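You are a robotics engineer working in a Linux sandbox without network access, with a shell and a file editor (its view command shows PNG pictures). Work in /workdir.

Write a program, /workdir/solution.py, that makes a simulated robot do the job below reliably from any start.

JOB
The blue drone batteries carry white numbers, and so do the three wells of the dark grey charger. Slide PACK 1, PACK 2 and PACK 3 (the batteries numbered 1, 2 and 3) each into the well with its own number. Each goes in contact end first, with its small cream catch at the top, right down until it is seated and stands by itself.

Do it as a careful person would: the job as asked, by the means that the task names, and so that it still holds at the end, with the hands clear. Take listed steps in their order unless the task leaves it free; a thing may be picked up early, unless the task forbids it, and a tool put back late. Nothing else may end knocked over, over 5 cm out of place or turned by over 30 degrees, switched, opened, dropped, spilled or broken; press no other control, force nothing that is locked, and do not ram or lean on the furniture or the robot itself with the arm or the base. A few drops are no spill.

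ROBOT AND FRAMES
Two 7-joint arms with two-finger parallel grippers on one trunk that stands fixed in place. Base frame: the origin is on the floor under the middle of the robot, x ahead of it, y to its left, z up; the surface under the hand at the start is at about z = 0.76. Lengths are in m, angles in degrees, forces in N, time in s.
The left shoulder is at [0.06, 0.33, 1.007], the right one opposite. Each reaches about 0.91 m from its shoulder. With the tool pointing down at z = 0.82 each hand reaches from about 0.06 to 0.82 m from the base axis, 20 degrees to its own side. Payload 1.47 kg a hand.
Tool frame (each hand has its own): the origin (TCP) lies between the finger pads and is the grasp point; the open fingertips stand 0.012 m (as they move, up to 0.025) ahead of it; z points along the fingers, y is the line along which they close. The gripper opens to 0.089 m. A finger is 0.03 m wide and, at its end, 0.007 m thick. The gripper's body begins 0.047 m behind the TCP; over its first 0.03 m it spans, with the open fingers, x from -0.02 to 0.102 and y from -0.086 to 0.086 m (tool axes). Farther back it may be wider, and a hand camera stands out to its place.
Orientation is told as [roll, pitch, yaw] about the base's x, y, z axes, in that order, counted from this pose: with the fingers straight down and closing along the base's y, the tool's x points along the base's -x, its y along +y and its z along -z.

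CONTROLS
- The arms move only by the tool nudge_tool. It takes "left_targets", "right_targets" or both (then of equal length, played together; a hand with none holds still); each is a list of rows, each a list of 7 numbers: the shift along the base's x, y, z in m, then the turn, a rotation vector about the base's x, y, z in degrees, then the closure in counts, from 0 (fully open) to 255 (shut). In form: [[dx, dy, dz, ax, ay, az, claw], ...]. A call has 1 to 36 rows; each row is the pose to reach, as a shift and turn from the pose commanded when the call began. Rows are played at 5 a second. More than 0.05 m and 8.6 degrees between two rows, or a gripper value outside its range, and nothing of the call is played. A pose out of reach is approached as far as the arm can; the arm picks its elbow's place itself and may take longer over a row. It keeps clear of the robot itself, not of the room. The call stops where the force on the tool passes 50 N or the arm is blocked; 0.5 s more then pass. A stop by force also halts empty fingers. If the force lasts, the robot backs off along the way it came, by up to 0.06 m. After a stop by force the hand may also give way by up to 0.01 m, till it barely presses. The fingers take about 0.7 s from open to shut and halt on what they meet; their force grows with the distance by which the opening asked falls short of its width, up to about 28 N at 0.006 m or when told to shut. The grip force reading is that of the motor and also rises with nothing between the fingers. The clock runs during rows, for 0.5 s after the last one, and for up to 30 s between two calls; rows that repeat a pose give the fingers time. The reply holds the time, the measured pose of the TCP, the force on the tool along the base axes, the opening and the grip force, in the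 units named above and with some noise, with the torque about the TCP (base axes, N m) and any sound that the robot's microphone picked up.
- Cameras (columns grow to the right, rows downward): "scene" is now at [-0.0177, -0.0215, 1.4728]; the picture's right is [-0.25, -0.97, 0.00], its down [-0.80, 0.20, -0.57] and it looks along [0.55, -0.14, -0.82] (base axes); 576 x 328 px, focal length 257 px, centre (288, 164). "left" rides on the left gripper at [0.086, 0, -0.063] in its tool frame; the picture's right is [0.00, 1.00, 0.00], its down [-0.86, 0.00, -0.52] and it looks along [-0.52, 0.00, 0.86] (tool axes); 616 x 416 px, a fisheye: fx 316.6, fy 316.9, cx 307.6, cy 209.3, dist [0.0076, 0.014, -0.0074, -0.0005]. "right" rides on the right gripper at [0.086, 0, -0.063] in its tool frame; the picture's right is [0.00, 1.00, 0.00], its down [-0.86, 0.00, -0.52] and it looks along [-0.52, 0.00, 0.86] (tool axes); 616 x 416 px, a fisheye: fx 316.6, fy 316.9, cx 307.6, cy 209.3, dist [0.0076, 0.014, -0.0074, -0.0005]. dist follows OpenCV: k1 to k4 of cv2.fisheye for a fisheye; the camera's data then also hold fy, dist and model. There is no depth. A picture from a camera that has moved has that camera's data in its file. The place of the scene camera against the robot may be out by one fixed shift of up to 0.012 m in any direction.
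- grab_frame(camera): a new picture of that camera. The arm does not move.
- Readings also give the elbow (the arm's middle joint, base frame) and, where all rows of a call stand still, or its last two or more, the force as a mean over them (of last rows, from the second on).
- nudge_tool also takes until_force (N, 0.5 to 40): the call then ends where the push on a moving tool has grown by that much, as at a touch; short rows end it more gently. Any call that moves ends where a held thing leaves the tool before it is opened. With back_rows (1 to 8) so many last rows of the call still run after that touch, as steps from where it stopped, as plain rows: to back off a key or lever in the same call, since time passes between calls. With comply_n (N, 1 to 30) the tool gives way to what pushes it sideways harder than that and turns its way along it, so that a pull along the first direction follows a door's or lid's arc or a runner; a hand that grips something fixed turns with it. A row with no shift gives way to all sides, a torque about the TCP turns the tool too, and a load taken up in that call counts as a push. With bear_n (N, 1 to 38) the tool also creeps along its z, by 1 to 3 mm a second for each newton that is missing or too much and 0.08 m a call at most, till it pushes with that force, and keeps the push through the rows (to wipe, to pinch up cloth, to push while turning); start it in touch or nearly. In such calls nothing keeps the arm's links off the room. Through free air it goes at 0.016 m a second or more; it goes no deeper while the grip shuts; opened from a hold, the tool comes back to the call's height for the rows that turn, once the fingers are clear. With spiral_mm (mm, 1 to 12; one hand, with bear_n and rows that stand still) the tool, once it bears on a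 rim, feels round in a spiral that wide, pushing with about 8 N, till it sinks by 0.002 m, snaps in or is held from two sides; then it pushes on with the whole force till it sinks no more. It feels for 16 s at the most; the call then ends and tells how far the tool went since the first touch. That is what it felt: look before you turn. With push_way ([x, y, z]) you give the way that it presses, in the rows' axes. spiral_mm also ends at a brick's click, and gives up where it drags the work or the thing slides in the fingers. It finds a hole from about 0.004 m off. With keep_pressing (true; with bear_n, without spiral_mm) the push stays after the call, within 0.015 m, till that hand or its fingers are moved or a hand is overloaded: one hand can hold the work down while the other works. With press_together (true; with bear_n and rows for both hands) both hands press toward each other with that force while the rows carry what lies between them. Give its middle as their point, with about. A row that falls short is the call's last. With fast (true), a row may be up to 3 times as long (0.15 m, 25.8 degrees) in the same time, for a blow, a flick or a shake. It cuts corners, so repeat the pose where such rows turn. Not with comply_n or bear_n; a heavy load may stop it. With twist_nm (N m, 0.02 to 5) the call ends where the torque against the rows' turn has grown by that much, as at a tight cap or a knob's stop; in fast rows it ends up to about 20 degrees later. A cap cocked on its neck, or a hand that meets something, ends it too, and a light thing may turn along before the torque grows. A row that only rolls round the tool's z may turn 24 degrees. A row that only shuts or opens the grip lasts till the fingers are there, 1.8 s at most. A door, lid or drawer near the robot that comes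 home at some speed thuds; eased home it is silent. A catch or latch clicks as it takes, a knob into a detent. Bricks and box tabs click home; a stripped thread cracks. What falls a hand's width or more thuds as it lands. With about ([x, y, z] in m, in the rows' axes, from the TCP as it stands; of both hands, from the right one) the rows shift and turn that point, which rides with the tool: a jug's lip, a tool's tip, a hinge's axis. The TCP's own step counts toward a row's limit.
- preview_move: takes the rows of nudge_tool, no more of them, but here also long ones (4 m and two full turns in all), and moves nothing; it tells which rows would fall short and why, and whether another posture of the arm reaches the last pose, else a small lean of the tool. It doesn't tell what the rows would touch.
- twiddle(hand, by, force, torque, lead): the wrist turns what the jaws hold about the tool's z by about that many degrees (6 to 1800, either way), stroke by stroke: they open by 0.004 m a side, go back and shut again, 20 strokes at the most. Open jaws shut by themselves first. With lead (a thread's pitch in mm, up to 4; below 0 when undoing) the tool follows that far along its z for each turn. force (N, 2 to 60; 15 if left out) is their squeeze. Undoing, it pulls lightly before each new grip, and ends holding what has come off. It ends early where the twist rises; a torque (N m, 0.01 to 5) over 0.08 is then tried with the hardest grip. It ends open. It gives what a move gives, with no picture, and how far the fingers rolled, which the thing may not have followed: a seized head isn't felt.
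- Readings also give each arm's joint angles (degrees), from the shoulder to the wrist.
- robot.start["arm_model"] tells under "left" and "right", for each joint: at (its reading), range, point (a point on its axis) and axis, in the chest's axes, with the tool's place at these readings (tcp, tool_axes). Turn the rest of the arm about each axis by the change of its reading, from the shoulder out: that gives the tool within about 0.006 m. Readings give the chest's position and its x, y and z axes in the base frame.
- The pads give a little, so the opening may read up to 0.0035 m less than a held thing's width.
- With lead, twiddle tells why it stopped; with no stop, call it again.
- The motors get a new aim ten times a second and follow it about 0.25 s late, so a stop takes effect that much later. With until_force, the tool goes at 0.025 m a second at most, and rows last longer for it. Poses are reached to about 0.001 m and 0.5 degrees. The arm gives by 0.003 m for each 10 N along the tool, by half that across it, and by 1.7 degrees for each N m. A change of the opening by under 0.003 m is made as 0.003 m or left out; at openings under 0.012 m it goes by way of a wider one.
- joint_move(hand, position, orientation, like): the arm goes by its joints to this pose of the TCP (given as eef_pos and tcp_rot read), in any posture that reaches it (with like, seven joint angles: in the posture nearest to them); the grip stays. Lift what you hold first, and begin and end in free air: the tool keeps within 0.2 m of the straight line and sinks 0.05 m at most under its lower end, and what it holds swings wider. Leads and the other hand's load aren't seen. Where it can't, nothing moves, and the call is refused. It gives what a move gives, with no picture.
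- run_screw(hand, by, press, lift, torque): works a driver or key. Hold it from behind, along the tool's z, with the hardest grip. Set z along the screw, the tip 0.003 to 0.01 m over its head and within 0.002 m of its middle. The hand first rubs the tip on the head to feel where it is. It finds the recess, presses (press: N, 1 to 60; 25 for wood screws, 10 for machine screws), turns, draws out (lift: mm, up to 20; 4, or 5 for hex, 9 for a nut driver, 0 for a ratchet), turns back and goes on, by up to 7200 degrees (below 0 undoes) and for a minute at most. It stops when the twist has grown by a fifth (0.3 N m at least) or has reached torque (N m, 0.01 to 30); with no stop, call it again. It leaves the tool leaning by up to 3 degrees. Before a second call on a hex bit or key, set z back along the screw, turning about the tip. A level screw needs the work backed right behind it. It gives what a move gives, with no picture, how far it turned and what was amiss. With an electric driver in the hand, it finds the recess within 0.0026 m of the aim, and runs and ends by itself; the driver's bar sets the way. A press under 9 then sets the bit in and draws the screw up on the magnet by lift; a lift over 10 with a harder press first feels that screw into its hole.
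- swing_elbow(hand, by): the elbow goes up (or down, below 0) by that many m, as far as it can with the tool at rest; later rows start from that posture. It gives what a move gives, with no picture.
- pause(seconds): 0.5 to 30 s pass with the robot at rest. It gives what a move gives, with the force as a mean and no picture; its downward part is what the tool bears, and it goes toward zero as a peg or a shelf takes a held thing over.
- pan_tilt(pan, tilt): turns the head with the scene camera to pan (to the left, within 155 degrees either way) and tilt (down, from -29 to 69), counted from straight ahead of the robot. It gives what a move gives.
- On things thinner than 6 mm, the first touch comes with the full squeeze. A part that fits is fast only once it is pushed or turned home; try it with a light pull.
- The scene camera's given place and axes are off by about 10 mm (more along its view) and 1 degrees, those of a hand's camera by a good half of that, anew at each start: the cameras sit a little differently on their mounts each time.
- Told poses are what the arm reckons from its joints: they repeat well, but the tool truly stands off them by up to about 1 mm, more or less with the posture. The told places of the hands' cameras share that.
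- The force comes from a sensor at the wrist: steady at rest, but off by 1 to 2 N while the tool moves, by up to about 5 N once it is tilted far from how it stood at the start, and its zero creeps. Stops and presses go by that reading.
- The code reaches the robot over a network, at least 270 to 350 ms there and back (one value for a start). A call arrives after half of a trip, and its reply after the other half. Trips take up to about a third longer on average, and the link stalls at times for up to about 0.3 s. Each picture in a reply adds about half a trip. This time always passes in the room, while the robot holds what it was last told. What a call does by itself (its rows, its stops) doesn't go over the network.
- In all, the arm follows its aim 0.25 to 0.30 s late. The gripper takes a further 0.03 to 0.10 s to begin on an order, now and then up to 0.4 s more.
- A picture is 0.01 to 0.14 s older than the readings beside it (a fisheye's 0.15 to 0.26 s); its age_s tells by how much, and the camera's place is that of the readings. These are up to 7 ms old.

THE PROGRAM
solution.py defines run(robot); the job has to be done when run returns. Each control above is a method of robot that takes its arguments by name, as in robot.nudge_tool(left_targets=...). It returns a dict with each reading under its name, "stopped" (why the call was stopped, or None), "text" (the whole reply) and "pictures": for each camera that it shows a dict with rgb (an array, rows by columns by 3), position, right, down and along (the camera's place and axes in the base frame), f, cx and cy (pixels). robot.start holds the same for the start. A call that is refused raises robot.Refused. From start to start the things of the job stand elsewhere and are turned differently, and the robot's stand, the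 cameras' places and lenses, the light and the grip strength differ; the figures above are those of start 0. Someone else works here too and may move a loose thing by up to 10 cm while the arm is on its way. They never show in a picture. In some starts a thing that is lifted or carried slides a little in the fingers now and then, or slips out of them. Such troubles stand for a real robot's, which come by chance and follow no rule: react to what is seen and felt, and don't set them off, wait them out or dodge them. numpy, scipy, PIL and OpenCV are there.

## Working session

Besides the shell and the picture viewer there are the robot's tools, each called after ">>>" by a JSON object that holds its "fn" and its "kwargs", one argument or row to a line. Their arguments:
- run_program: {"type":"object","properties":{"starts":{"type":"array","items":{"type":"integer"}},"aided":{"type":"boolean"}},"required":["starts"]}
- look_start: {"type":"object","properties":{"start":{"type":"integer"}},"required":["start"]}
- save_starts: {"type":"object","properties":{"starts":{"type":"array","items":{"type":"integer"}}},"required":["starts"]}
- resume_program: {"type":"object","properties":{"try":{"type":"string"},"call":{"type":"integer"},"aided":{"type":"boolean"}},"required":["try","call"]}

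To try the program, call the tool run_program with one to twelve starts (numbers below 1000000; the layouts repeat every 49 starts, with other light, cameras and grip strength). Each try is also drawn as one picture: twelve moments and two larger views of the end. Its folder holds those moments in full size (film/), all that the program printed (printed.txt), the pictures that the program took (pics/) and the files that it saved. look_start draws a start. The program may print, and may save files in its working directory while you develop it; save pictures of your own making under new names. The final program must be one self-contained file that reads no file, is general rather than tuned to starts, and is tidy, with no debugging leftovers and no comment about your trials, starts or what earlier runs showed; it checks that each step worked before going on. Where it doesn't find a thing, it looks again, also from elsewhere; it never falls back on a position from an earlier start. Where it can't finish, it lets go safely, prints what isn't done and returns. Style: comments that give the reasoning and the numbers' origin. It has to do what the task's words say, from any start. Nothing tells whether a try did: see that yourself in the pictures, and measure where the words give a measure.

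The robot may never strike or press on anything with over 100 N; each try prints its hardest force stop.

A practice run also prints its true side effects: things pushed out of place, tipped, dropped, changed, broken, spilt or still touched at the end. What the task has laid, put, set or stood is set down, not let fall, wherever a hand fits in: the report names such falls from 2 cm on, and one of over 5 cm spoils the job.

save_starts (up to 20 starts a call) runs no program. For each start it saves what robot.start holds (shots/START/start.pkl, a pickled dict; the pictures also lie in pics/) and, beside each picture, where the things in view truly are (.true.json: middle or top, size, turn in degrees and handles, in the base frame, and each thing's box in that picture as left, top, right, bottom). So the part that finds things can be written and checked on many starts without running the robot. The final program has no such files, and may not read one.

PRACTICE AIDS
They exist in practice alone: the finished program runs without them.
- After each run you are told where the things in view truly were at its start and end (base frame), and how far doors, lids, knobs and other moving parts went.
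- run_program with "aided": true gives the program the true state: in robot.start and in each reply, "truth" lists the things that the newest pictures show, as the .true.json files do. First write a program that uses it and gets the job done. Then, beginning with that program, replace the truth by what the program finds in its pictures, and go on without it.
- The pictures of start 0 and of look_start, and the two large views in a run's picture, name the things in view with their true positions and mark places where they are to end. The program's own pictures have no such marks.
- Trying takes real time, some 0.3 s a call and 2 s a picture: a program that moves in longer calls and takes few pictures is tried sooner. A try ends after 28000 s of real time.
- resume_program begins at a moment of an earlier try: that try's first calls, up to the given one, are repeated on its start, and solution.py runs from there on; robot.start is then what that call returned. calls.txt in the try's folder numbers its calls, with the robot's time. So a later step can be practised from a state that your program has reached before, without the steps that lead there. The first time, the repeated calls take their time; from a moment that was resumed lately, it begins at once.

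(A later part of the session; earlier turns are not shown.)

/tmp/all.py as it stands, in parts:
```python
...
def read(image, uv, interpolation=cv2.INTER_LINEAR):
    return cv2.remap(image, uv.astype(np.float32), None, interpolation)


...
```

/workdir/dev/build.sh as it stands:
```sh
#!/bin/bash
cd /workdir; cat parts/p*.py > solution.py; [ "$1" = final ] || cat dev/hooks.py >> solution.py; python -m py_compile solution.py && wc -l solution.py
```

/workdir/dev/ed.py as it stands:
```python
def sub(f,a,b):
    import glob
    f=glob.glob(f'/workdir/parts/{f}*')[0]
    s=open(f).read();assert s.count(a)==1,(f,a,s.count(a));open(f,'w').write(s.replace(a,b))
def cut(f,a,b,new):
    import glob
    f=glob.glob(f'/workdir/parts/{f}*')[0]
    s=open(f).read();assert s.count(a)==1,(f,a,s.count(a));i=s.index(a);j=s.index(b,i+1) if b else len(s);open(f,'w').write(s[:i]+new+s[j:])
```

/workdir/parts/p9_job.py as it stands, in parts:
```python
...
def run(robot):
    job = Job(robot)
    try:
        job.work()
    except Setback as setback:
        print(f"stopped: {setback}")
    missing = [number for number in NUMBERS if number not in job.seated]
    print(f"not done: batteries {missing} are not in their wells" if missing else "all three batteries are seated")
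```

```bash
cd /workdir; cat parts/p8*; cat dev/hooks.py
```

```text
# ---------------------------------------------------------------- grips

PAD = 0.015  # half a finger's width
LEAST_CONTACT = 45  # mm2: a strip 0.0015 m high across the pad, or a corner of 0.01 m
LEAST_GAP = -0.002  # the relief overstates things by about that much
HOVER, LOW_HOVER = 0.06, 0.006  # a battery's lower end over the rim: above its neighbours, and just clear
APPROACH = 0.06  # length of the straight move into a grip and out of it
TAKER_PLAY = 0.01  # between battery and pads as the second hand slides on


def ground_under(T):
    """The frame on the table under a lying battery, and the battery's half sizes in it."""
    ground = pose([*T[:2, 3], TABLE], axes(Z, T[:3, 0]))
    return ground, abs(ground[:3, :3].T @ T[:3, :3]) @ PACK


def contact(grips, closing):
    """The mm2 of the worse pad that lie on the flat of the battery's side, for a grip or a stack."""
    width = 2 * PACK[closing]
    pads = grid(np.arange(-0.014, PAD, 0.002), [-width / 2, width / 2], fingertip(width) - np.arange(0.001, 0.03, 0.002))
    on = np.delete(abs(place(grips, pads)) < PACK - 0.003, closing, -1).all(-1)
    return 4.0 * np.minimum(on[..., pads[:, 1] < 0].sum(-1), on[..., pads[:, 1] > 0].sum(-1))


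def clasp(grips):
    """Where on the closing line the two pads first meet the battery, for a grip or a stack."""
    x, y = np.linspace(-PACK[:2], PACK[:2], 38).T
    walls = np.r_[grid(x, y[[0, -1]], [-0.004, 0, 0.004]), grid(x[[0, -1]], y[::2], [-0.004, 0, 0.004])]
    points = place(inv(grips), walls)
    between_pads = (abs(points[..., 0]) < PAD) & (points[..., 2] < fingertip(2 * PACK[1]))
    return np.stack([np.where(between_pads, side * points[..., 1], 0).max(-1) * side for side in (-1, 1)])


def askew(grip):
    """Whether the pads meet the battery's sides at an angle. That is good enough to move it."""
    return abs(grip[:3, 1]).max() < np.cos(rad(6))


def from_above(T, lengthwise, skew, lean, pitch, flip, along, floor):
    """Grips on a battery lying at T: across or lengthwise, turned off that by skew, leaning
    sideways and pitched, with the fingertips' middle at `along` and their lowest corner
    `floor` above the table."""
    ground, half = ground_under(T)
    width = 2 * half[1 - lengthwise]
    tips = np.c_[along, 0 * along, floor + PAD * abs(np.sin(pitch)) + width / 2 * abs(np.sin(lean))]
    tools = backed(pose(tips, turn(0, lean) @ turn(1, pitch) @ turn(2, flip) @ DOWN), fingertip(width))
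    grips = inv(T) @ ground @ pose(R=turn(2, np.pi / 2 * lengthwise + skew)) @ tools
    return grips @ pose(np.outer(clasp(grips).mean(0), Y)) if skew else grips


def open_grips(T):
    """A few good grips on a battery that lies clear of everything, listed as by table_grips."""
    pitch, along, flip = np.array([(*way, flip) for way in ((0, -0.016), (rad(52), 0.024)) for flip in (0, np.pi)]).T
    return [(0, k, grip, span(grip) + 0.014) for k, grip in enumerate(from_above(T, 0, 0, 0, pitch, flip, along, 0.0035))]


def table_grips(T, relief):
    """The grips that fit into the relief round a battery lying at T, best first, as (cost, kind,
    grip, opening). Grips of a kind are alike. A cost of 1 is as bad as 1 mm too little room."""
    found = []
    ways = grid(rad(np.arange(-60, 61, 7.5)), [0, np.pi], np.arange(-0.036, 0.037, 0.004), [0.003, 0.0057, 0.0083, 0.011])
    off_middle = abs(ways[:, 2] + PAD * np.sin(ways[:, 0]))  # of the pads' lowest corner
    # Leaning and skewing gain reach. Up to 16 degrees of lean both pads meet the flat of the long
    # sides. Skewed jaws hold only near the battery's middle, and lengthwise only short of its
    # diagonal, which lies at 25 degrees.
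    styles = [(0, skew, lean) for skew, lean in rad(grid(np.arange(-45, 46, 15), [0, -10, 10, -16, 16]))]
    for lengthwise, skew, lean in styles + [(1, skew, 0) for skew in rad([0, -11, 11, -22, 22])]:
        chosen = (skew == 0) | ((off_middle < (0.007 if lengthwise else 0.023)) & (ways[:, 3] < 0.004))
        pitch, flip, along, floor = ways[chosen].T
        grips = from_above(T, lengthwise, skew, lean, pitch, flip, along, floor)
        tools = inv(ground_under(T)[0]) @ T @ grips
        area, body = contact(grips, closing_axis(grips[0])), carry(tools, BODY)
        good = np.flatnonzero((area >= 1.25 * LEAST_CONTACT) & ((body[..., 2] - body[..., 3]).min(1) > 0.012))
        width = np.ptp(clasp(grips[good]), axis=0).max(initial=0) if skew else span(grips[0])
        base = (500 / np.minimum(area.clip(1), 250) - 2 + 0.3 * abs(pitch) + 10 * abs(along) + 0.5 * lengthwise
                + 36 * lean ** 2 + abs(skew) * (10 + 300 * off_middle[chosen]))
        gap = np.full(len(good), np.inf)
        for play, price in ((0.0025, 1.2), (0.004, 0.4), (0.007, 0)):  # as they shut, fingers pass the narrower ones
            opening = min(width + 2 * play, WIDEST)
            spheres = carry(tools[good], hand_spheres(opening, fine=True))
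            for share in (0, 0.5, 1) if relief.way_out.any() else (0,):
                gap = np.minimum(gap, relief.gap(spheres + np.r_[share * relief.way_out, 0]).min(1))
            cost = base[good] + price + 1000 * np.maximum(0, 0.003 - gap) + 100 * np.maximum(0, 0.008 - gap)
            found += [(c, (lengthwise, skew, lean, pitch[k], flip[k], round(along[k] / 0.0081)), grips[k], opening)
                      for c, k, room in zip(cost, good, gap) if room > LEAST_GAP]
    return sorted(found, key=lambda entry: entry[0])


def fit_to_insert(grip, slack=0.0):
    """Whether a hand with this grip clears the charger and the batteries beside the well, and
    its camera sees both the battery's face and the rim from high enough to measure them.
    slack allows for the error of a measured grip; the spheres overstate the hand by as much."""
    eye = (grip @ MOUNT)[:3, 3]
    if closing_axis(grip) != 1 or askew(grip) or eye[0] < -5 * slack or abs(unit(eye + PACK * X)[2]) < 0.4 - 25 * slack:
        return False
    spheres = carry(seat(0) @ grip, hand_spheres(span(grip) + 0.007, fine=True))
    gaps = (norm(np.maximum(0, abs(spheres[:, :3] - middle) - half), axis=1) - spheres[:, 3] for middle, half in CHARGER_BOXES)
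    return min(gap.min() for gap in gaps) > 0.001 - slack


def awkwardness(grip):
    """The cost of inserting with a grip. Best is a deep grip with the tool in line with the
    battery, and the camera on the side of the label, whose print is the easiest to measure."""
    return 1.3 * np.arccos(min(-grip[0, 2], 1)) + 0.7 * ((grip @ MOUNT)[2, 3] > 0) + 150 * max(0, grip[0, 3] - 0.037)


def side_grip(x, pitch, flip):
    """A grip on the narrow sides with the fingertips 0.014 m past the point x of the long axis."""
    return backed(pose(x * X, turn(1, pitch) @ turn(2, flip) @ DOWN), fingertip(2 * PACK[1]) - 0.014)


# For inserting, the pads' middle line runs 0.011 m below the top of the catch end; or 0.003 m,
# to leave room for a hand that holds the middle. For laying down, the fingertips stop 0.005 m
# short of the lower face of the contact half.
END_GRIPS = ([side_grip(0.026, pitch, flip) for pitch, flip in grid(rad(np.arange(45, 136, 15)), (0, np.pi))]
             + [side_grip(0.034, np.pi / 2, flip) for flip in (0, np.pi)])
FLAT_GRIPS = [backed(side_grip(-0.024, pitch, flip), 0.0095) for pitch, flip in grid((0, np.pi), (0, np.pi))]


def fit_to_pass(given, taken):
    """Whether one hand can slide into the grip `taken` while the other has the grip `given`."""
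    if askew(given):
        return False
    giver = carry(given, hand_spheres(span(given) + 0.005, fine=True))
    way = taken @ pose(np.outer([0, -0.02, -0.04], Z))
    taker = carry(way, hand_spheres(span(taken) + 2 * TAKER_PLAY, fine=True)).reshape(3, -1, 4)
    shut = carry(taken, hand_spheres(span(taken), fine=True))
    return (min(apart(taker, giver).min(), apart(shut, giver)) > 0.005
            and min(apart(taker[:, :len(BODY)], giver).min(), apart(taker, giver[:len(BODY)]).min()) > 0.012)


def resting(grip):
    """How a battery can be set down from a grip: flat if the hand then clears the table, else
    on its side, else on its contact end."""
    ways = [pose([0, 0, abs(R[2]) @ PACK], R) for R in [*turn(0, rad([0, 180, 90, 270])), seat(0)[:3, :3]]]
    for T in ways:
        hand = carry(T @ grip, hand_spheres(span(grip), fine=True))
        lowest = hand[:, 2] - hand[:, 3]
        if lowest[:len(BODY)].min() > 0.008 and lowest.min() > -0.005:
            break
    return raised(T, TABLE)


# ================================================================ DEV HOOKS
import gzip as _gz, pickle as _pk, time as _tm, traceback as _tb
np.set_printoptions(precision=4, suppress=True, linewidth=200, legacy="1.25")
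_S = SimpleNamespace(t=0.0, log=[], truth=None, job=None)
def _slim(r):
    r = dict(r)
    r["pictures"] = {c: {**p, "rgb": None} for c, p in (r.get("pictures") or {}).items()}
    return r
class _Proxy:
    def __init__(s, robot):
        s._r = robot; s.start = robot.start; s.Refused = robot.Refused; _S.log.append(("start", {}, _slim(robot.start)))
    def __getattr__(s, name):
        def f(**kw):
            try: r = getattr(s._r, name)(**kw)
            except s.Refused as e:
                _S.log.append((name, kw, str(e))); _p("REFUSED", name, str(e)[:200]); raise
            _S.log.append((name, kw, _slim(r))); _S.t = r.get("time", _S.t) or _S.t
            if r.get("truth"): _S.truth = r["truth"]
            if r.get("stopped"): _p("  stop:", name, str(r["stopped"])[11:75], [r.get(h + "_wrist_force") for h in ("left", "right")])
            for l in r.get("text", "").split("\n"):
                if "sound" in l or "heard" in l or "spiral" in l: _p("  text:", l[:200])
            return r
        return f
_S.lines = []
def _p(*a): _S.lines.append(" ".join([f"[{len(_S.log) - 1:3d} {_S.t:4.0f}]", *map(str, a)]).replace("array", ""))
def _yaw(T): return round(float(deg(np.arctan2(T[1, 0], T[0, 0]))), 1)
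def _g(g): return f"p{(g[:3,3]*1e3).round(1)} z{g[:3,2].round(2)} x{g[:3,0].round(2)}"
def _wrap(owner, name, before=None, after=None):
    old = getattr(owner, name) if not isinstance(owner, dict) else owner[name]
    def new(*a, **k):
        if before: before(*a, **k)
        t = _tm.process_time(); r = old(*a, **k); _S.dt = round(_tm.process_time() - t, 1)
        if after: after(r, *a, **k)
        return r
    if isinstance(owner, dict): owner[name] = new
    else: setattr(owner, name, new)
_G = globals()
def _pk_s(p): b = max(p.digits, key=p.digits.get); return f"({p.T[0,3]:.3f},{p.T[1,3]:.3f},{_yaw(p.T)},up{p.T[2,2]:.0f} s{p.score:.2f} #{b} {p.digits[b]:.2f}+{p.lead(b):.2f})"
_wrap(_G, "find_packs", after=lambda r, *a: _p("packs", *[_pk_s(p) for p in r]))
_wrap(_G, "find_charger", after=lambda r, *a: _p("charger", None if r is None else (r[:3, 3], _yaw(r))))
_wrap(_G, "read_wells", after=lambda r, *a: _p("wells", r))
_wrap(_G, "calibrate", after=lambda r, *a: _p("calib", *[(h, ((inv(MOUNT) @ m)[:3, 3] * 1e3).round(1), (e[:3] * 1e3).round(1), deg(e[3:]).round(2)) for h, (m, e) in r.items()]))
def _fe(r, *a, **k): _S.share = round(float(r[1]), 2); _S.fit = r[0]
_wrap(_G, "fit_edges", after=_fe)
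def _ec(r, v, d, p, w):
    if len(p) == 1: _S.sc.append(round(float(r[0]), 2))
_wrap(_G, "edge_contrast", after=_ec)
def _pc(r, v, poses, *a):
    import sys
    if sys._getframe(2).f_code.co_name == "pick": _p("  between", round(float(r[0]), 2), ((inv(poses[0]) @ v.tool)[:3, 3] * 1e3).round(1))
_wrap(_G, "pack_contrast", after=_pc)
_S.sc = []
_wrap(_G, "fit_held", before=lambda *a: setattr(_S, "sc", []), after=lambda r, v, E, *a, **k: _p("  held", v.hand, "SLID" if r[1] else "", _S.sc[0], max(_S.sc), None if r[0] is None else [(x * s).round(1) for x, s in zip(offset(np.eye(4), inv(E) @ r[0]), (1e3, 57.3))]))
_wrap(_G, "stands_in", after=lambda r, v, T, n: _p("  stands", n, r, _S.share, ((inv(T) @ _S.fit)[:3, 3] * 1e3).round(1)))
def _fl(r, views, T, reach):
    if len(views) == 1 and reach == 10: _p("  pregrasp", round(r[1], 2), ((inv(T) @ r[0])[:3, 3] * 1e3).round(1), round(_yaw(inv(T) @ r[0]), 1))
_wrap(_G, "fit_lying", after=_fl)
def _fc(r, views, T, filled, reach, wells=None):
    if wells: _p("  chfit", round(r[1], 2), ((inv(T) @ r[0])[:3, 3] * 1e3).round(1), _yaw(inv(T) @ r[0]))
_wrap(_G, "fit_charger", after=_fc)
_wrap(Rig, "route", after=lambda r, s, arm, goal: (r is None or len(r) > 4 or _S.dt > 3) and _p("  route", arm.hand, None if r is None else len(r), _S.dt, "s"))
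def _sw(r, s, arm, q, halvings=4):
    if abs(arm.q - q).max() > rad(8): _p("  posture off", arm.hand, deg(arm.q - q).round(), deg(q).round())
_wrap(Rig, "swing", after=_sw)
_wrap(Rig, "inspect", after=lambda r, s, T, *a: r[0] and _p("inspected", r[0][0].hand, T[:2, 3].round(3), "eye", (r[0][0].T[:3, 3] - T[:3, 3]).round(2), _S.dt, "s"))
_wrap(Rig, "grasp", after=lambda r, s, arm, g: _p("  grasp", arm.hand, r, arm.opening))
_S.relief = None
_wrap(_G, "table_grips", before=lambda T, relief: setattr(_S, "relief", relief))
def _state(s, **k):
    sp = {n: v for n, v in s.space.__dict__.items() if n not in ("centres", "field")}
    st = dict(space=sp, arms=[a.__dict__ for a in s.arms], goal=None, charger=s.charger, wells=s.wells, seated=s.seated, packs=[p.__dict__ for p in s.packs or []], at=len(_S.log) - 1, **k)
    if _S.live: _gz.open(f"st_{st['at']}{'s' * ('why' in k)}.gz", "wb", 3).write(_pk.dumps(st))
def _pp(r, s, T, grips, n, tk):
    relief, _S.relief = _S.relief, None
    if relief:
        _state(s, T=T, number=n)
        _p("plan", n, r and f"{r.arm.hand} cost {r.cost:.1f} fin {r.finish:.1f} open {r.opening*1e3:.0f} {_g(r.grip)} gap {1e3 * relief.gap(carry(inv(ground_under(T)[0]) @ T @ r.grip, hand_spheres(r.opening, True))).min():.1f} area {contact(r.grip, closing_axis(r.grip)):.0f}", *(["OUT", (relief.way_out * 1e3).round()] if relief.way_out.any() else []), "takings", {a.hand: [round(float(c[0]), 1) for c in t[:2]] for a, t in tk.items()}, _S.dt, "s")
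_wrap(Job, "plan_pick", after=_pp)
_wrap(Job, "plan_meeting", after=lambda r, s, g, tk, on: _p("meeting", _g(tk), r and (round(r[0], 1), (g.tool(r[1]) @ inv(g.grip))[:3, 3].round(2)), _S.dt, "s"))
_wrap(Job, "lay_down", after=lambda r, s, *a, **k: _p("laid down", s.packs[-1].T[:2, 3], _yaw(s.packs[-1].T), _S.dt, "s"))
_wrap(Job, "insert", before=lambda s, arm, n, o: _p("insert", n, arm.hand, _g(arm.grip), round(o[0][0], 1)))
_wrap(Job, "lower", after=lambda r, s, arm, home: _p("  lowered", r, ((arm.T - home)[:3, 3] * 1e3).round(1), "F", _S.log[-1][2].get(arm.hand + "_wrist_force")))
_wrap(Router, "any_route", after=lambda r, s: _p("  rrt", s.arm.hand, None if r is None else s.arm.tool(r)[:, :3, 3].round(2).tolist()))
_wrap(Job, "work", before=lambda s: setattr(_S, "job", s))
def _tag(r, s, arm): r.at = len(_S.log) - 1
_wrap(Rig, "look", after=_tag)
def _vs(v): return [_vs(x) for x in v] if isinstance(v, list) else dict(at=v.at, hand=v.hand, opening=v.opening, error=v.error, tool=v.tool, robot=v.robot, free=cv2.imencode(".png", v.free, [cv2.IMWRITE_PNG_COMPRESSION, 6])[1])
_S.cases = []
def _rec(name, only=None):
    def f(r, v, *a, **k):
        if only is None or only(v, *a): _S.cases.append((name, len(_S.log) - 1, _vs(v), copy.deepcopy(a), k, [(p.T, p.score, p.digits) for p in r] if name == "find_packs" else r))
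    _wrap(_G, name, after=f)
for _n in ("fit_held", "stands_in", "find_packs", "find_charger", "read_wells"): _rec(_n)
_rec("fit_lying", lambda v, T, reach: len(v) == 1 and reach == 10)
_rec("fit_charger", lambda v, T, f, r, w=None: bool(w))
class _Abort(Exception): pass
_S.setbacks = 0
def _sb(s, *a):
    Exception.__init__(s, *a); _S.setbacks += 1; _p("SETBACK", *a); _S.job.space and _state(_S.job, why=a)
    if _S.setbacks > _LIMIT or _S.t > 1100: raise _Abort("dev limit")
_LIMIT = 7
Setback.__init__ = _sb
_run = run
def run(robot):
    _S.live = type(robot).__name__ != "Replay"
    try: _run(_Proxy(robot))
    except _Abort: print("ABORTED")
    except Exception: print(_tb.format_exc())
    finally:
        _p("end")
        if type(robot).__name__ == "Replay": print(*_S.lines, sep="\n")
        else: open("dev.txt", "w").write("\n".join(_S.lines) + "\n"); _pk.dump(_S.log, open("log.pkl", "wb")); _pk.dump(_S.cases, open("cases.pkl", "wb"))
```

```bash
cd /workdir; python - <<'E'
exec(open('/workdir/dev/ed.py').read())
sub('p9','''    except Setback as setback:
        print(f"stopped: {setback}")''','''    except (Setback, robot.Refused) as setback:
        print(f"stopped: {setback}")''')
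E
dev/build.sh
```

```text
2133 solution.py
```

>>> {"fn": "run_program", "kwargs": {
  "starts": [7,44,36,31,34,6,14,39],
  "aided": true
}}

```text
start 7: the program ran to its end; ended at 409 s after 225 calls; force stops 0; side effects: none; picture: runs/018_start7/film.png
truly, at the start (base frame, m): drone battery middle [0.901, -0.24, 0.769], turned -147.0 degrees; right charger well top [0.59, 0.022, 0.77], turned 90.0 degrees; drone battery middle [0.474, -0.556, 0.769], turned 178.0 degrees; middle charger well top [0.59, -0.03, 0.77], turned 90.0 degrees; drone battery middle [0.766, -0.579, 0.769], turned 151.0 degrees; left charger well top [0.59, -0.082, 0.77], turned 90.0 degrees; spray bottle trigger middle [0.496, 0.084, 0.985], turned to -0.0 degrees (shut 0.0, open 20.0); battery charger plug middle [0.477, -0.04, 0.818], turned 90.0 degrees; spray bottle middle [0.49, 0.12, 0.895], turned 100.0 degrees; plain right-hand purple-tipped propeller middle [0.481, -0.396, 0.763], turned 47.0 degrees; plain right-hand purple-tipped propeller middle [0.477, -0.39, 0.762], turned 42.0 degrees; printed propeller packet middle [0.486, -0.395, 0.765], turned -143.0 degrees; dotted left-hand purple-tipped propeller middle [0.485, -0.405, 0.762], turned -137.0 degrees; plain right-hand rear propeller middle [0.577, -0.464, 0.802], turned to -0.0 degrees (shut 0.0, open 360.0); plain right-hand rear propeller middle [0.577, -0.464, 0.8], turned to 0.0 degrees (shut 0.0, open 360.0); plain right-hand green-tipped propeller middle [0.493, -0.453, 0.764], turned 43.0 degrees
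truly, at the end (base frame, m): drone battery middle [0.59, 0.023, 0.807], turned 170.0 degrees; right charger well top [0.59, 0.022, 0.77], turned 90.0 degrees; drone battery middle [0.591, -0.03, 0.807], turned 30.0 degrees; middle charger well top [0.59, -0.03, 0.77], turned 90.0 degrees; drone battery middle [0.589, -0.083, 0.807], turned 29.0 degrees; left charger well top [0.59, -0.082, 0.77], turned 90.0 degrees; white paper slip middle [0.47, -0.628, 0.762], its own corners [[0.481, -0.665, 0.761], [0.478, -0.591, 0.763], [0.46, -0.592, 0.763], [0.463, -0.666, 0.761]], 100% lying open; filter case middle [0.516, -0.628, 0.776], turned -159.0 degrees; filter case lid middle [0.486, -0.632, 0.764], turned -92.0 degrees; white plastic sleeve middle [0.466, -0.482, 0.765], turned -135.0 degrees; front right drone motor middle [0.605, -0.599, 0.808], turned to -0.0 degrees (shut 0.0, open 360.0); plain right-hand green-tipped propeller middle [0.476, -0.462, 0.762], turned 54.0 degrees; plain right-hand rear propeller middle [0.577, -0.464, 0.802], turned to -0.0 degrees (shut 0.0, open 360.0); plain right-hand rear propeller middle [0.577, -0.464, 0.8], turned to -0.0 degrees (shut 0.0, open 360.0); plain right-hand green-tipped propeller middle [0.493, -0.453, 0.764], turned 43.0 degrees; front right drone arm middle [0.613, -0.593, 0.795], turned to 89.9 degrees (shut 0.0, open 90.0)
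truly, parts that move: spray bottle trigger turns from 0 (shut) to 20 (open) degrees: -0 at the start, -0 to -0 on the way, -0 at the end; plain right-hand rear propeller turns from 0 (shut) to 360 (open) degrees: -0 at the start, -0 to -0 on the way, -0 at the end; plain right-hand rear propeller turns from 0 (shut) to 360 (open) degrees: 0 at the start, 0 to 0 on the way, -0 at the end; rear right drone motor turns from 0 (shut) to 360 (open) degrees: -0 at the start, -0 to -0 on the way, -0 at the end; plain right-hand rear propeller turns from 0 (shut) to 360 (open) degrees: -0 at the start, -0 to -0 on the way, -0 at the end; CHARGE button slides from 0 (shut) to 2 (open) mm: -0 at the start, -0 to -0 on the way, -0 at the end; STORE button slides from 0 (shut) to 2 (open) mm: -0 at the start, -0 to -0 on the way, -0 at the end; TEST button slides from 0 (shut) to 2 (open) mm: -0 at the start, -0 to -0 on the way, -0 at the end
all three batteries are seated

start 44: the program ran to its end; ended at 461 s after 251 calls; force stops 0; side effects: none; picture: runs/018_start44/film.png
truly, at the start (base frame, m): drone battery middle [0.824, -0.207, 0.769], turned 82.0 degrees; right charger well top [0.54, 0.072, 0.77], turned 90.0 degrees; drone battery middle [0.424, -0.506, 0.769], turned 178.0 degrees; middle charger well top [0.54, 0.02, 0.77], turned 90.0 degrees; drone battery middle [0.502, -0.508, 0.769], turned 174.0 degrees; left charger well top [0.54, -0.032, 0.77], turned 90.0 degrees; spray bottle trigger middle [0.446, 0.134, 0.985], turned to -0.0 degrees (shut 0.0, open 20.0); plain right-hand rear propeller middle [0.527, -0.414, 0.802], turned to 0.0 degrees (shut 0.0, open 360.0); plain right-hand rear propeller middle [0.527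, -0.414, 0.8], turned to 0.0 degrees (shut 0.0, open 360.0); rear right drone motor middle [0.518, -0.431, 0.794], turned to 0.0 degrees (shut 0.0, open 360.0); rear right drone arm middle [0.541, -0.436, 0.786], turned to 52.0 degrees (shut 0.0, open 52.0); battery catch middle [0.47, -0.505, 0.778], slid to -0.0 (shut 0.0, open 0.002); plain right-hand green-tipped propeller middle [0.443, -0.403, 0.764], turned 43.0 degrees; white plastic sleeve middle [0.416, -0.432, 0.765], turned -135.0 degrees; dotted left-hand green-tipped propeller middle [0.453, -0.4, 0.761], turned -139.0 degrees; front right drone motor middle [0.555, -0.548, 0.808], turned to 0.0 degrees (shut 0.0, open 360.0)
truly, at the end (base frame, m): drone battery middle [0.54, 0.072, 0.807], turned 170.0 degrees; right charger well top [0.54, 0.072, 0.77], turned 90.0 degrees; drone battery middle [0.54, 0.02, 0.807], turned 30.0 degrees; middle charger well top [0.54, 0.02, 0.77], turned 90.0 degrees; drone battery middle [0.54, -0.033, 0.807], turned 31.0 degrees; left charger well top [0.54, -0.032, 0.77], turned 90.0 degrees; filter case middle [0.466, -0.577, 0.776], turned -159.0 degrees; front right drone motor middle [0.555, -0.548, 0.808], turned to 0.0 degrees (shut 0.0, open 360.0); white paper slip middle [0.42, -0.578, 0.762], its own corners [[0.431, -0.614, 0.761], [0.428, -0.541, 0.763], [0.41, -0.542, 0.763], [0.413, -0.615, 0.761]], 100% lying open; filter case lid middle [0.437, -0.582, 0.764], turned -92.0 degrees; front right drone arm middle [0.563, -0.543, 0.795], turned to 90.0 degrees (shut 0.0, open 90.0); small screwdriver middle [0.51, -0.645, 0.764], turned -156.0 degrees; black usb lead middle [0.464, -0.717, 0.762]; plain right-hand rear propeller middle [0.527, -0.414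, 0.802], turned to 0.0 degrees (shut 0.0, open 360.0); white plastic sleeve middle [0.416, -0.432, 0.765], turned -135.0 degrees; pencil middle [0.422, 0.295, 0.849], turned -30.0 degrees
truly, parts that move: spray bottle trigger turns from 0 (shut) to 20 (open) degrees: -0 at the start, -0 to -0 on the way, -0 at the end; plain right-hand rear propeller turns from 0 (shut) to 360 (open) degrees: 0 at the start, 0 to 0 on the way, 0 at the end; plain right-hand rear propeller turns from 0 (shut) to 360 (open) degrees: 0 at the start, 0 to 0 on the way, 0 at the end; rear right drone motor turns from 0 (shut) to 360 (open) degrees: 0 at the start, 0 to 0 on the way, 0 at the end; rear right drone arm turns from 0 (shut) to 52 (open) degrees: 52 at the start, 52 to 52 on the way, 52 at the end; battery catch slides from 0 (shut) to 2 (open) mm: -0 at the start, -0 to -0 on the way, -0 at the end; front right drone motor turns from 0 (shut) to 360 (open) degrees: 0 at the start, 0 to 0 on the way, 0 at the end; front right drone arm turns from 0 (shut) to 90 (open) degrees: 90 at the start, 90 to 90 on the way, 90 at the end
battery 1: battery 1 no longer lies as it did
all three batteries are seated

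start 36: the program ran to its end; ended at 522 s after 289 calls; force stops 0; side effects: none; picture: runs/018_start36/film.png
truly, at the start (base frame, m): drone battery middle [0.795, 0.395, 0.769], turned -62.0 degrees; right charger well top [0.543, 0.15, 0.77], turned 135.0 degrees; drone battery middle [0.87, -0.341, 0.769], turned -137.0 degrees; middle charger well top [0.58, 0.113, 0.77], turned 135.0 degrees; drone battery middle [0.926, -0.287, 0.769], turned -141.0 degrees; left charger well top [0.617, 0.076, 0.77], turned 135.0 degrees; spray bottle trigger middle [0.433, 0.127, 0.985], turned to -0.0 degrees (shut 0.0, open 20.0); battery charger plug middle [0.507, 0.026, 0.818], turned 135.0 degrees; spray bottle middle [0.403, 0.148, 0.895], turned 145.0 degrees; black phone middle [0.672, -0.163, 0.764], turned -132.0 degrees; battery charger cord middle [0.506, 0.09, 0.766]; kitchen scale tare button middle [0.605, 0.513, 0.779], slid to -0.0 (shut 0.0, open 0.002); pen middle [0.339, 0.261, 0.835], turned -106.0 degrees; pen middle [0.313, 0.253, 0.835], turned -44.0 degrees; pencil middle [0.363, 0.241, 0.849], turned -164.0 degrees; kitchen scale middle [0.583, 0.414, 0.769], turned 135.0 degrees
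truly, at the end (base frame, m): drone battery middle [0.543, 0.15, 0.807], turned -145.0 degrees; right charger well top [0.543, 0.15, 0.77], turned 135.0 degrees; drone battery middle [0.581, 0.113, 0.807], turned 75.0 degrees; middle charger well top [0.58, 0.113, 0.77], turned 135.0 degrees; drone battery middle [0.618, 0.076, 0.807], turned 74.0 degrees; left charger well top [0.617, 0.076, 0.77], turned 135.0 degrees
truly, parts that move: spray bottle trigger turns from 0 (shut) to 20 (open) degrees: -0 at the start, -0 to -0 on the way, -0 at the end; kitchen scale tare button slides from 0 (shut) to 2 (open) mm: -0 at the start, -0 to -0 on the way, -0 at the end; CHARGE button slides from 0 (shut) to 2 (open) mm: -0 at the start, -0 to -0 on the way, -0 at the end; STORE button slides from 0 (shut) to 2 (open) mm: -0 at the start, -0 to -0 on the way, -0 at the end; TEST button slides from 0 (shut) to 2 (open) mm: -0 at the start, -0 to -0 on the way, -0 at the end; plain right-hand rear propeller turns from 0 (shut) to 360 (open) degrees: 0 at the start, 0 to 0 on the way, 0 at the end; plain right-hand rear propeller turns from 0 (shut) to 360 (open) degrees: 0 at the start, 0 to 0.1 on the way, 0.1 at the end; battery catch slides from 0 (shut) to 2 (open) mm: -0 at the start, -0 to -0 on the way, -0 at the end
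battery 1: the battery left the right hand
battery 2: the battery left the right hand
all three batteries are seated

start 31: the program ran to its end; ended at 433 s after 241 calls; force stops 0; side effects: none; picture: runs/018_start31/film.png
truly, at the start (base frame, m): drone battery middle [0.824, 0.384, 0.769], turned -83.0 degrees; right charger well top [0.543, 0.15, 0.77], turned 135.0 degrees; drone battery middle [0.87, -0.341, 0.769], turned -137.0 degrees; middle charger well top [0.58, 0.113, 0.77], turned 135.0 degrees; drone battery middle [0.926, -0.287, 0.769], turned -141.0 degrees; left charger well top [0.617, 0.076, 0.77], turned 135.0 degrees; battery charger plug middle [0.507, 0.026, 0.818], turned 135.0 degrees; spray bottle trigger middle [0.433, 0.127, 0.985], turned to -0.0 degrees (shut 0.0, open 20.0); black phone middle [0.672, -0.163, 0.764], turned -132.0 degrees; spray bottle middle [0.403, 0.148, 0.895], turned 145.0 degrees; battery charger cord middle [0.506, 0.09, 0.766]; kitchen scale tare button middle [0.605, 0.513, 0.779], slid to -0.0 (shut 0.0, open 0.002); pen middle [0.339, 0.261, 0.835], turned -106.0 degrees; battery charger middle [0.6, 0.133, 0.779], turned 135.0 degrees; kitchen scale middle [0.583, 0.414, 0.769], turned 135.0 degrees; pen middle [0.313, 0.253, 0.835], turned -44.0 degrees
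truly, at the end (base frame, m): drone battery middle [0.543, 0.15, 0.807], turned -146.0 degrees; right charger well top [0.543, 0.15, 0.77], turned 135.0 degrees; drone battery middle [0.581, 0.113, 0.807], turned 74.0 degrees; middle charger well top [0.58, 0.113, 0.77], turned 135.0 degrees; drone battery middle [0.617, 0.076, 0.807], turned 76.0 degrees; left charger well top [0.617, 0.076, 0.77], turned 135.0 degrees
truly, parts that move: spray bottle trigger turns from 0 (shut) to 20 (open) degrees: -0 at the start, -0 to -0 on the way, -0 at the end; kitchen scale tare button slides from 0 (shut) to 2 (open) mm: -0 at the start, -0 to -0 on the way, -0 at the end; CHARGE button slides from 0 (shut) to 2 (open) mm: -0 at the start, -0 to -0 on the way, -0 at the end; STORE button slides from 0 (shut) to 2 (open) mm: -0 at the start, -0 to -0 on the way, -0 at the end; TEST button slides from 0 (shut) to 2 (open) mm: -0 at the start, -0 to -0 on the way, -0 at the end; plain right-hand rear propeller turns from 0 (shut) to 360 (open) degrees: 0 at the start, 0 to 0 on the way, 0 at the end; plain right-hand rear propeller turns from 0 (shut) to 360 (open) degrees: 0 at the start, 0 to 0 on the way, 0 at the end; battery catch slides from 0 (shut) to 2 (open) mm: -0 at the start, -0 to -0 on the way, -0 at the end
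all three batteries are seated

start 34: the program ran to its end; ended at 499 s after 272 calls; force stops 1, the hardest at 50 N; side effects: none; picture: runs/018_start34/film.png
truly, at the start (base frame, m): drone battery middle [0.84, 0.412, 0.769], turned -107.0 degrees; right charger well top [0.543, 0.15, 0.77], turned 135.0 degrees; drone battery middle [0.87, -0.341, 0.769], turned -137.0 degrees; middle charger well top [0.58, 0.113, 0.77], turned 135.0 degrees; drone battery middle [0.926, -0.287, 0.769], turned -141.0 degrees; left charger well top [0.617, 0.076, 0.77], turned 135.0 degrees; spray bottle trigger middle [0.433, 0.127, 0.985], turned to -0.0 degrees (shut 0.0, open 20.0); battery charger plug middle [0.507, 0.026, 0.818], turned 135.0 degrees; black phone middle [0.672, -0.163, 0.764], turned -132.0 degrees; kitchen scale tare button middle [0.605, 0.513, 0.779], slid to -0.0 (shut 0.0, open 0.002); plain right-hand purple-tipped propeller middle [0.755, -0.222, 0.762], turned 87.0 degrees; pen middle [0.339, 0.261, 0.835], turned -106.0 degrees; plain right-hand purple-tipped propeller middle [0.762, -0.223, 0.763], turned 92.0 degrees; printed propeller packet middle [0.765, -0.218, 0.765], turned -98.0 degrees; spray bottle middle [0.403, 0.148, 0.895], turned 145.0 degrees; pen middle [0.313, 0.253, 0.835], turned -44.0 degrees
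truly, at the end (base frame, m): drone battery middle [0.544, 0.15, 0.807], turned -145.0 degrees; right charger well top [0.543, 0.15, 0.77], turned 135.0 degrees; drone battery middle [0.581, 0.113, 0.807], turned 74.0 degrees; middle charger well top [0.58, 0.113, 0.77], turned 135.0 degrees; drone battery middle [0.618, 0.076, 0.807], turned 74.0 degrees; left charger well top [0.617, 0.076, 0.77], turned 135.0 degrees
truly, parts that move: spray bottle trigger turns from 0 (shut) to 20 (open) degrees: -0 at the start, -0 to -0 on the way, -0 at the end; kitchen scale tare button slides from 0 (shut) to 2 (open) mm: -0 at the start, -0 to -0 on the way, -0 at the end; CHARGE button slides from 0 (shut) to 2 (open) mm: -0 at the start, -0 to -0 on the way, -0 at the end; STORE button slides from 0 (shut) to 2 (open) mm: -0 at the start, -0 to -0 on the way, -0 at the end; TEST button slides from 0 (shut) to 2 (open) mm: -0 at the start, -0 to -0 on the way, -0 at the end; plain right-hand rear propeller turns from 0 (shut) to 360 (open) degrees: 0 at the start, 0 to 0 on the way, 0 at the end; plain right-hand rear propeller turns from 0 (shut) to 360 (open) degrees: 0 at the start, 0 to 0 on the way, 0 at the end; battery catch slides from 0 (shut) to 2 (open) mm: -0 at the start, -0 to -0 on the way, -0 at the end
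battery 1: battery 1 no longer lies as it did
battery 2: the fingers did not get round battery 2
all three batteries are seated

start 6: the program ran to its end; ended at 420 s after 224 calls; force stops 0; side effects: none; picture: runs/018_start6/film.png
truly, at the start (base frame, m): drone battery middle [0.718, 0.095, 0.769], turned 180.0 degrees; right charger well top [0.54, 0.122, 0.77], turned 90.0 degrees; drone battery middle [0.424, -0.456, 0.769], turned 178.0 degrees; middle charger well top [0.54, 0.07, 0.77], turned 90.0 degrees; drone battery middle [0.666, -0.577, 0.769], turned -43.0 degrees; left charger well top [0.54, 0.018, 0.77], turned 90.0 degrees; pencil middle [0.422, 0.346, 0.849], turned -30.0 degrees; pen middle [0.45, 0.358, 0.835], turned -89.0 degrees; pen middle [0.474, 0.345, 0.835], turned -151.0 degrees; plain right-hand rear propeller middle [0.527, -0.363, 0.802], turned to 0.0 degrees (shut 0.0, open 360.0); pen middle [0.425, 0.316, 0.835], turned 28.0 degrees; plain right-hand rear propeller middle [0.527, -0.364, 0.8], turned to 0.0 degrees (shut 0.0, open 360.0); pencil middle [0.477, 0.314, 0.849], turned 151.0 degrees; printed propeller packet middle [0.437, -0.295, 0.765], turned -143.0 degrees; plain right-hand purple-tipped propeller middle [0.431, -0.296, 0.763], turned 47.0 degrees; plain right-hand purple-tipped propeller middle [0.427, -0.29, 0.762], turned 42.0 degrees
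truly, at the end (base frame, m): drone battery middle [0.54, 0.123, 0.807], turned 170.0 degrees; right charger well top [0.54, 0.122, 0.77], turned 90.0 degrees; drone battery middle [0.539, 0.07, 0.807], turned 30.0 degrees; middle charger well top [0.54, 0.07, 0.77], turned 90.0 degrees; drone battery middle [0.54, 0.017, 0.807], turned 30.0 degrees; left charger well top [0.54, 0.018, 0.77], turned 90.0 degrees; pencil middle [0.422, 0.346, 0.849], turned -30.0 degrees; filter case middle [0.467, -0.526, 0.776], turned -159.0 degrees; pen middle [0.45, 0.358, 0.835], turned -89.0 degrees; white paper slip middle [0.421, -0.526, 0.762], its own corners [[0.432, -0.563, 0.761], [0.428, -0.489, 0.763], [0.411, -0.49, 0.763], [0.414, -0.563, 0.761]], 100% lying open; filter case lid middle [0.437, -0.53, 0.764], turned -92.0 degrees; front right drone motor middle [0.555, -0.498, 0.808], turned to 0.0 degrees (shut 0.0, open 360.0); black usb lead middle [0.464, -0.667, 0.762]; pen middle [0.474, 0.345, 0.835], turned -151.0 degrees; small screwdriver middle [0.51, -0.594, 0.764], turned -156.0 degrees; front right drone arm middle [0.563, -0.492, 0.795], turned to 90.0 degrees (shut 0.0, open 90.0)
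truly, parts that move: plain right-hand rear propeller turns from 0 (shut) to 360 (open) degrees: 0 at the start, 0 to 0 on the way, 0 at the end; plain right-hand rear propeller turns from 0 (shut) to 360 (open) degrees: 0 at the start, 0 to 0 on the way, 0 at the end; rear right drone motor turns from 0 (shut) to 360 (open) degrees: 0 at the start, 0 to 0 on the way, 0 at the end; spray bottle trigger turns from 0 (shut) to 20 (open) degrees: -0 at the start, -0 to -0 on the way, -0 at the end; plain right-hand rear propeller turns from 0 (shut) to 360 (open) degrees: 0 at the start, 0 to 0 on the way, 0 at the end; STORE button slides from 0 (shut) to 2 (open) mm: -0 at the start, -0 to -0 on the way, -0 at the end; CHARGE button slides from 0 (shut) to 2 (open) mm: -0 at the start, -0 to -0 on the way, -0 at the end; TEST button slides from 0 (shut) to 2 (open) mm: -0 at the start, -0 to -0 on the way, -0 at the end
battery 3: the battery left the left hand
all three batteries are seated

start 14: the program ran to its end; ended at 357 s after 207 calls; force stops 0; side effects: none; picture: runs/018_start14/film.png
truly, at the start (base frame, m): drone battery middle [0.695, 0.031, 0.769], turned -62.0 degrees; right charger well top [0.54, 0.022, 0.77], turned 90.0 degrees; drone battery middle [0.424, -0.556, 0.769], turned 178.0 degrees; middle charger well top [0.54, -0.03, 0.77], turned 90.0 degrees; drone battery middle [0.502, -0.558, 0.769], turned 174.0 degrees; left charger well top [0.54, -0.082, 0.77], turned 90.0 degrees; spray bottle trigger middle [0.446, 0.084, 0.985], turned to -0.0 degrees (shut 0.0, open 20.0); battery charger plug middle [0.427, -0.04, 0.818], turned 90.0 degrees; spray bottle middle [0.44, 0.12, 0.895], turned 100.0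 degrees; plain right-hand rear propeller middle [0.527, -0.464, 0.802], turned to 0.0 degrees (shut 0.0, open 360.0); plain right-hand rear propeller middle [0.527, -0.464, 0.8], turned to 0.0 degrees (shut 0.0, open 360.0); rear right drone motor middle [0.518, -0.481, 0.794], turned to 0.0 degrees (shut 0.0, open 360.0); battery charger middle [0.568, -0.03, 0.779], turned 90.0 degrees; battery charger cord middle [0.471, 0.006, 0.766]; rear right drone arm middle [0.541, -0.486, 0.786], turned to 52.0 degrees (shut 0.0, open 52.0); dotted left-hand green-tipped propeller middle [0.487, -0.415, 0.761], turned 28.0 degrees
truly, at the end (base frame, m): drone battery middle [0.54, 0.021, 0.807], turned 170.0 degrees; right charger well top [0.54, 0.022, 0.77], turned 90.0 degrees; drone battery middle [0.54, -0.03, 0.807], turned 30.0 degrees; middle charger well top [0.54, -0.03, 0.77], turned 90.0 degrees; drone battery middle [0.54, -0.083, 0.807], turned 30.0 degrees; left charger well top [0.54, -0.082, 0.77], turned 90.0 degrees; front right drone motor middle [0.555, -0.598, 0.808], turned to 0.0 degrees (shut 0.0, open 360.0); filter case middle [0.465, -0.62, 0.776], turned -161.0 degrees; white paper slip middle [0.42, -0.619, 0.762], its own corners [[0.427, -0.656, 0.761], [0.431, -0.583, 0.763], [0.413, -0.582, 0.763], [0.409, -0.655, 0.761]], 100% lying open; filter case lid middle [0.436, -0.624, 0.764], turned -94.0 degrees; plain right-hand rear propeller middle [0.527, -0.464, 0.802], turned to 0.0 degrees (shut 0.0, open 360.0); plain right-hand rear propeller middle [0.527, -0.464, 0.8], turned to 0.0 degrees (shut 0.0, open 360.0); front right drone arm middle [0.563, -0.593, 0.795], turned to 90.0 degrees (shut 0.0, open 90.0); white plastic sleeve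 middle [0.416, -0.482, 0.765], turned -135.0 degrees; plain right-hand green-tipped propeller middle [0.426, -0.462, 0.762], turned 54.0 degrees; plain right-hand green-tipped propeller middle [0.443, -0.453, 0.764], turned 43.0 degrees
truly, parts that move: spray bottle trigger turns from 0 (shut) to 20 (open) degrees: -0 at the start, -0 to -0 on the way, -0 at the end; plain right-hand rear propeller turns from 0 (shut) to 360 (open) degrees: 0 at the start, 0 to 0 on the way, 0 at the end; plain right-hand rear propeller turns from 0 (shut) to 360 (open) degrees: 0 at the start, 0 to 0 on the way, 0 at the end; rear right drone motor turns from 0 (shut) to 360 (open) degrees: 0 at the start, 0 to 0 on the way, 0 at the end; rear right drone arm turns from 0 (shut) to 52 (open) degrees: 52 at the start, 52 to 52 on the way, 52 at the end; CHARGE button slides from 0 (shut) to 2 (open) mm: -0 at the start, -0 to -0 on the way, -0 at the end; dotted left-hand rear propeller turns from 0 (shut) to 360 (open) degrees: -0 at the start, -0 to -0 on the way, -0 at the end; dotted left-hand rear propeller turns from 0 (shut) to 360 (open) degrees: -0 at the start, -0 to -0 on the way, -0 at the end
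battery 2: the battery left the right hand
all three batteries are seated

start 39: the program ran to its end; ended at 568 s after 312 calls; force stops 0; side effects: none; picture: runs/018_start39/film.png
truly, at the start (base frame, m): drone battery middle [0.407, -0.137, 0.769], turned 119.0 degrees; right charger well top [0.81, -0.122, 0.77], turned -90.0 degrees; drone battery middle [0.765, 0.295, 0.769], turned 176.0 degrees; middle charger well top [0.81, -0.07, 0.77], turned -90.0 degrees; drone battery middle [0.612, 0.425, 0.769], turned -5.0 degrees; left charger well top [0.81, -0.018, 0.77], turned -90.0 degrees; lid middle [0.534, 0.295, 0.866], turned -90.0 degrees; battery catch middle [0.391, -0.109, 0.778], slid to -0.0 (shut 0.0, open 0.002); propeller tub middle [0.534, 0.295, 0.814], turned -90.0 degrees; drone battery middle [0.53, -0.06, 0.769], turned -96.0 degrees; mug middle [0.64, 0.178, 0.807], turned 0.0 degrees; TEST button middle [0.583, 0.055, 0.782], slid to -0.0 (shut 0.0, open 0.002); kitchen scale tare button middle [0.509, -0.335, 0.779], slid to -0.0 (shut 0.0, open 0.002); kitchen scale middle [0.595, -0.28, 0.769], turned -90.0 degrees; rear left drone motor middle [0.681, 0.332, 0.794], turned to -0.0 degrees (shut 0.0, open 360.0); battery tester middle [0.62, 0.066, 0.779], turned -98.0 degrees
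truly, at the end (base frame, m): drone battery middle [0.81, -0.123, 0.807], turned -10.0 degrees; right charger well top [0.81, -0.122, 0.77], turned -90.0 degrees; drone battery middle [0.81, -0.069, 0.807], turned -151.0 degrees; middle charger well top [0.81, -0.07, 0.77], turned -90.0 degrees; drone battery middle [0.81, -0.018, 0.807], turned -150.0 degrees; left charger well top [0.809, -0.018, 0.77], turned -90.0 degrees; lid middle [0.534, 0.295, 0.866], turned -90.0 degrees
truly, parts that move: battery catch slides from 0 (shut) to 2 (open) mm: -0 at the start, -0 to -0 on the way, -0 at the end; TEST button slides from 0 (shut) to 2 (open) mm: -0 at the start, -0 to -0 on the way, -0 at the end; kitchen scale tare button slides from 0 (shut) to 2 (open) mm: -0 at the start, -0 to -0 on the way, -0 at the end; rear left drone motor turns from 0 (shut) to 360 (open) degrees: -0 at the start, -36.6 to -0 on the way, -36.6 at the end; STORE button slides from 0 (shut) to 2 (open) mm: -0 at the start, -0 to -0 on the way, -0 at the end; CHARGE button slides from 0 (shut) to 2 (open) mm: -0 at the start, -0 to -0 on the way, -0 at the end; plain right-hand front propeller turns from 0 (shut) to 360 (open) degrees: -0 at the start, -0 to -0 on the way, -0 at the end; dotted left-hand rear propeller turns from 0 (shut) to 360 (open) degrees: -0 at the start, -0 to -0 on the way, -0 at the end
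battery 1: battery 1 has swung in the fingers, or does not go into its well
battery 2: the battery left the left hand
battery 3: the battery left the left hand
battery 3: the battery left the right hand
battery 3: the left arm does not get to its place
battery 3: the left arm does not get to its place
all three batteries are seated
```

```bash
cd /workdir; cat dev/show.sh; dev/show.sh 018 34 | cut -c1-230 | sed -n 1,200p | grep -v "chfit\|held\|posture off" | head -70
```

```text
#!/bin/bash
# show.sh run start [from to]
grep -v "chfit 0.[6-9]\|chfit 1.0\|lowered True\|grasp .* True\|meeting.*(\|calib\|] charger ((\|wells {\|posture off\|held [a-z]*  0\.[6-9]\|pregrasp 0.[789]\|between 0.[6-9]\|stands . True" /workdir/runs/$(printf %03d $1)_start$2/dev.txt | awk -v a=${3:-0} -v b=${4:-9999} '{n=substr($0,2,3)+0; if(n>=a&&n<=b)print}' | sed 's/  */ /g; s/-0\. /0 /g; s/ takings.*} / /; s/stop: nudge_tool/stop/; s/the force on the tool changed by as much a.*\[\[/until [[/' | cut -c1-${W:-190}dev/show.sh: line 3: printf: 018: invalid octal number
grep: /workdir/runs/001_start34/dev.txt: No such file or directory
```

```bash
cd /workdir; dev/show.sh 018 39 | cut -c1-230 | grep -v "chfit\|posture off" | head -120
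```

```text
dev/show.sh: line 3: printf: 018: invalid octal number
grep: /workdir/runs/001_start39/dev.txt: No such file or directory
```

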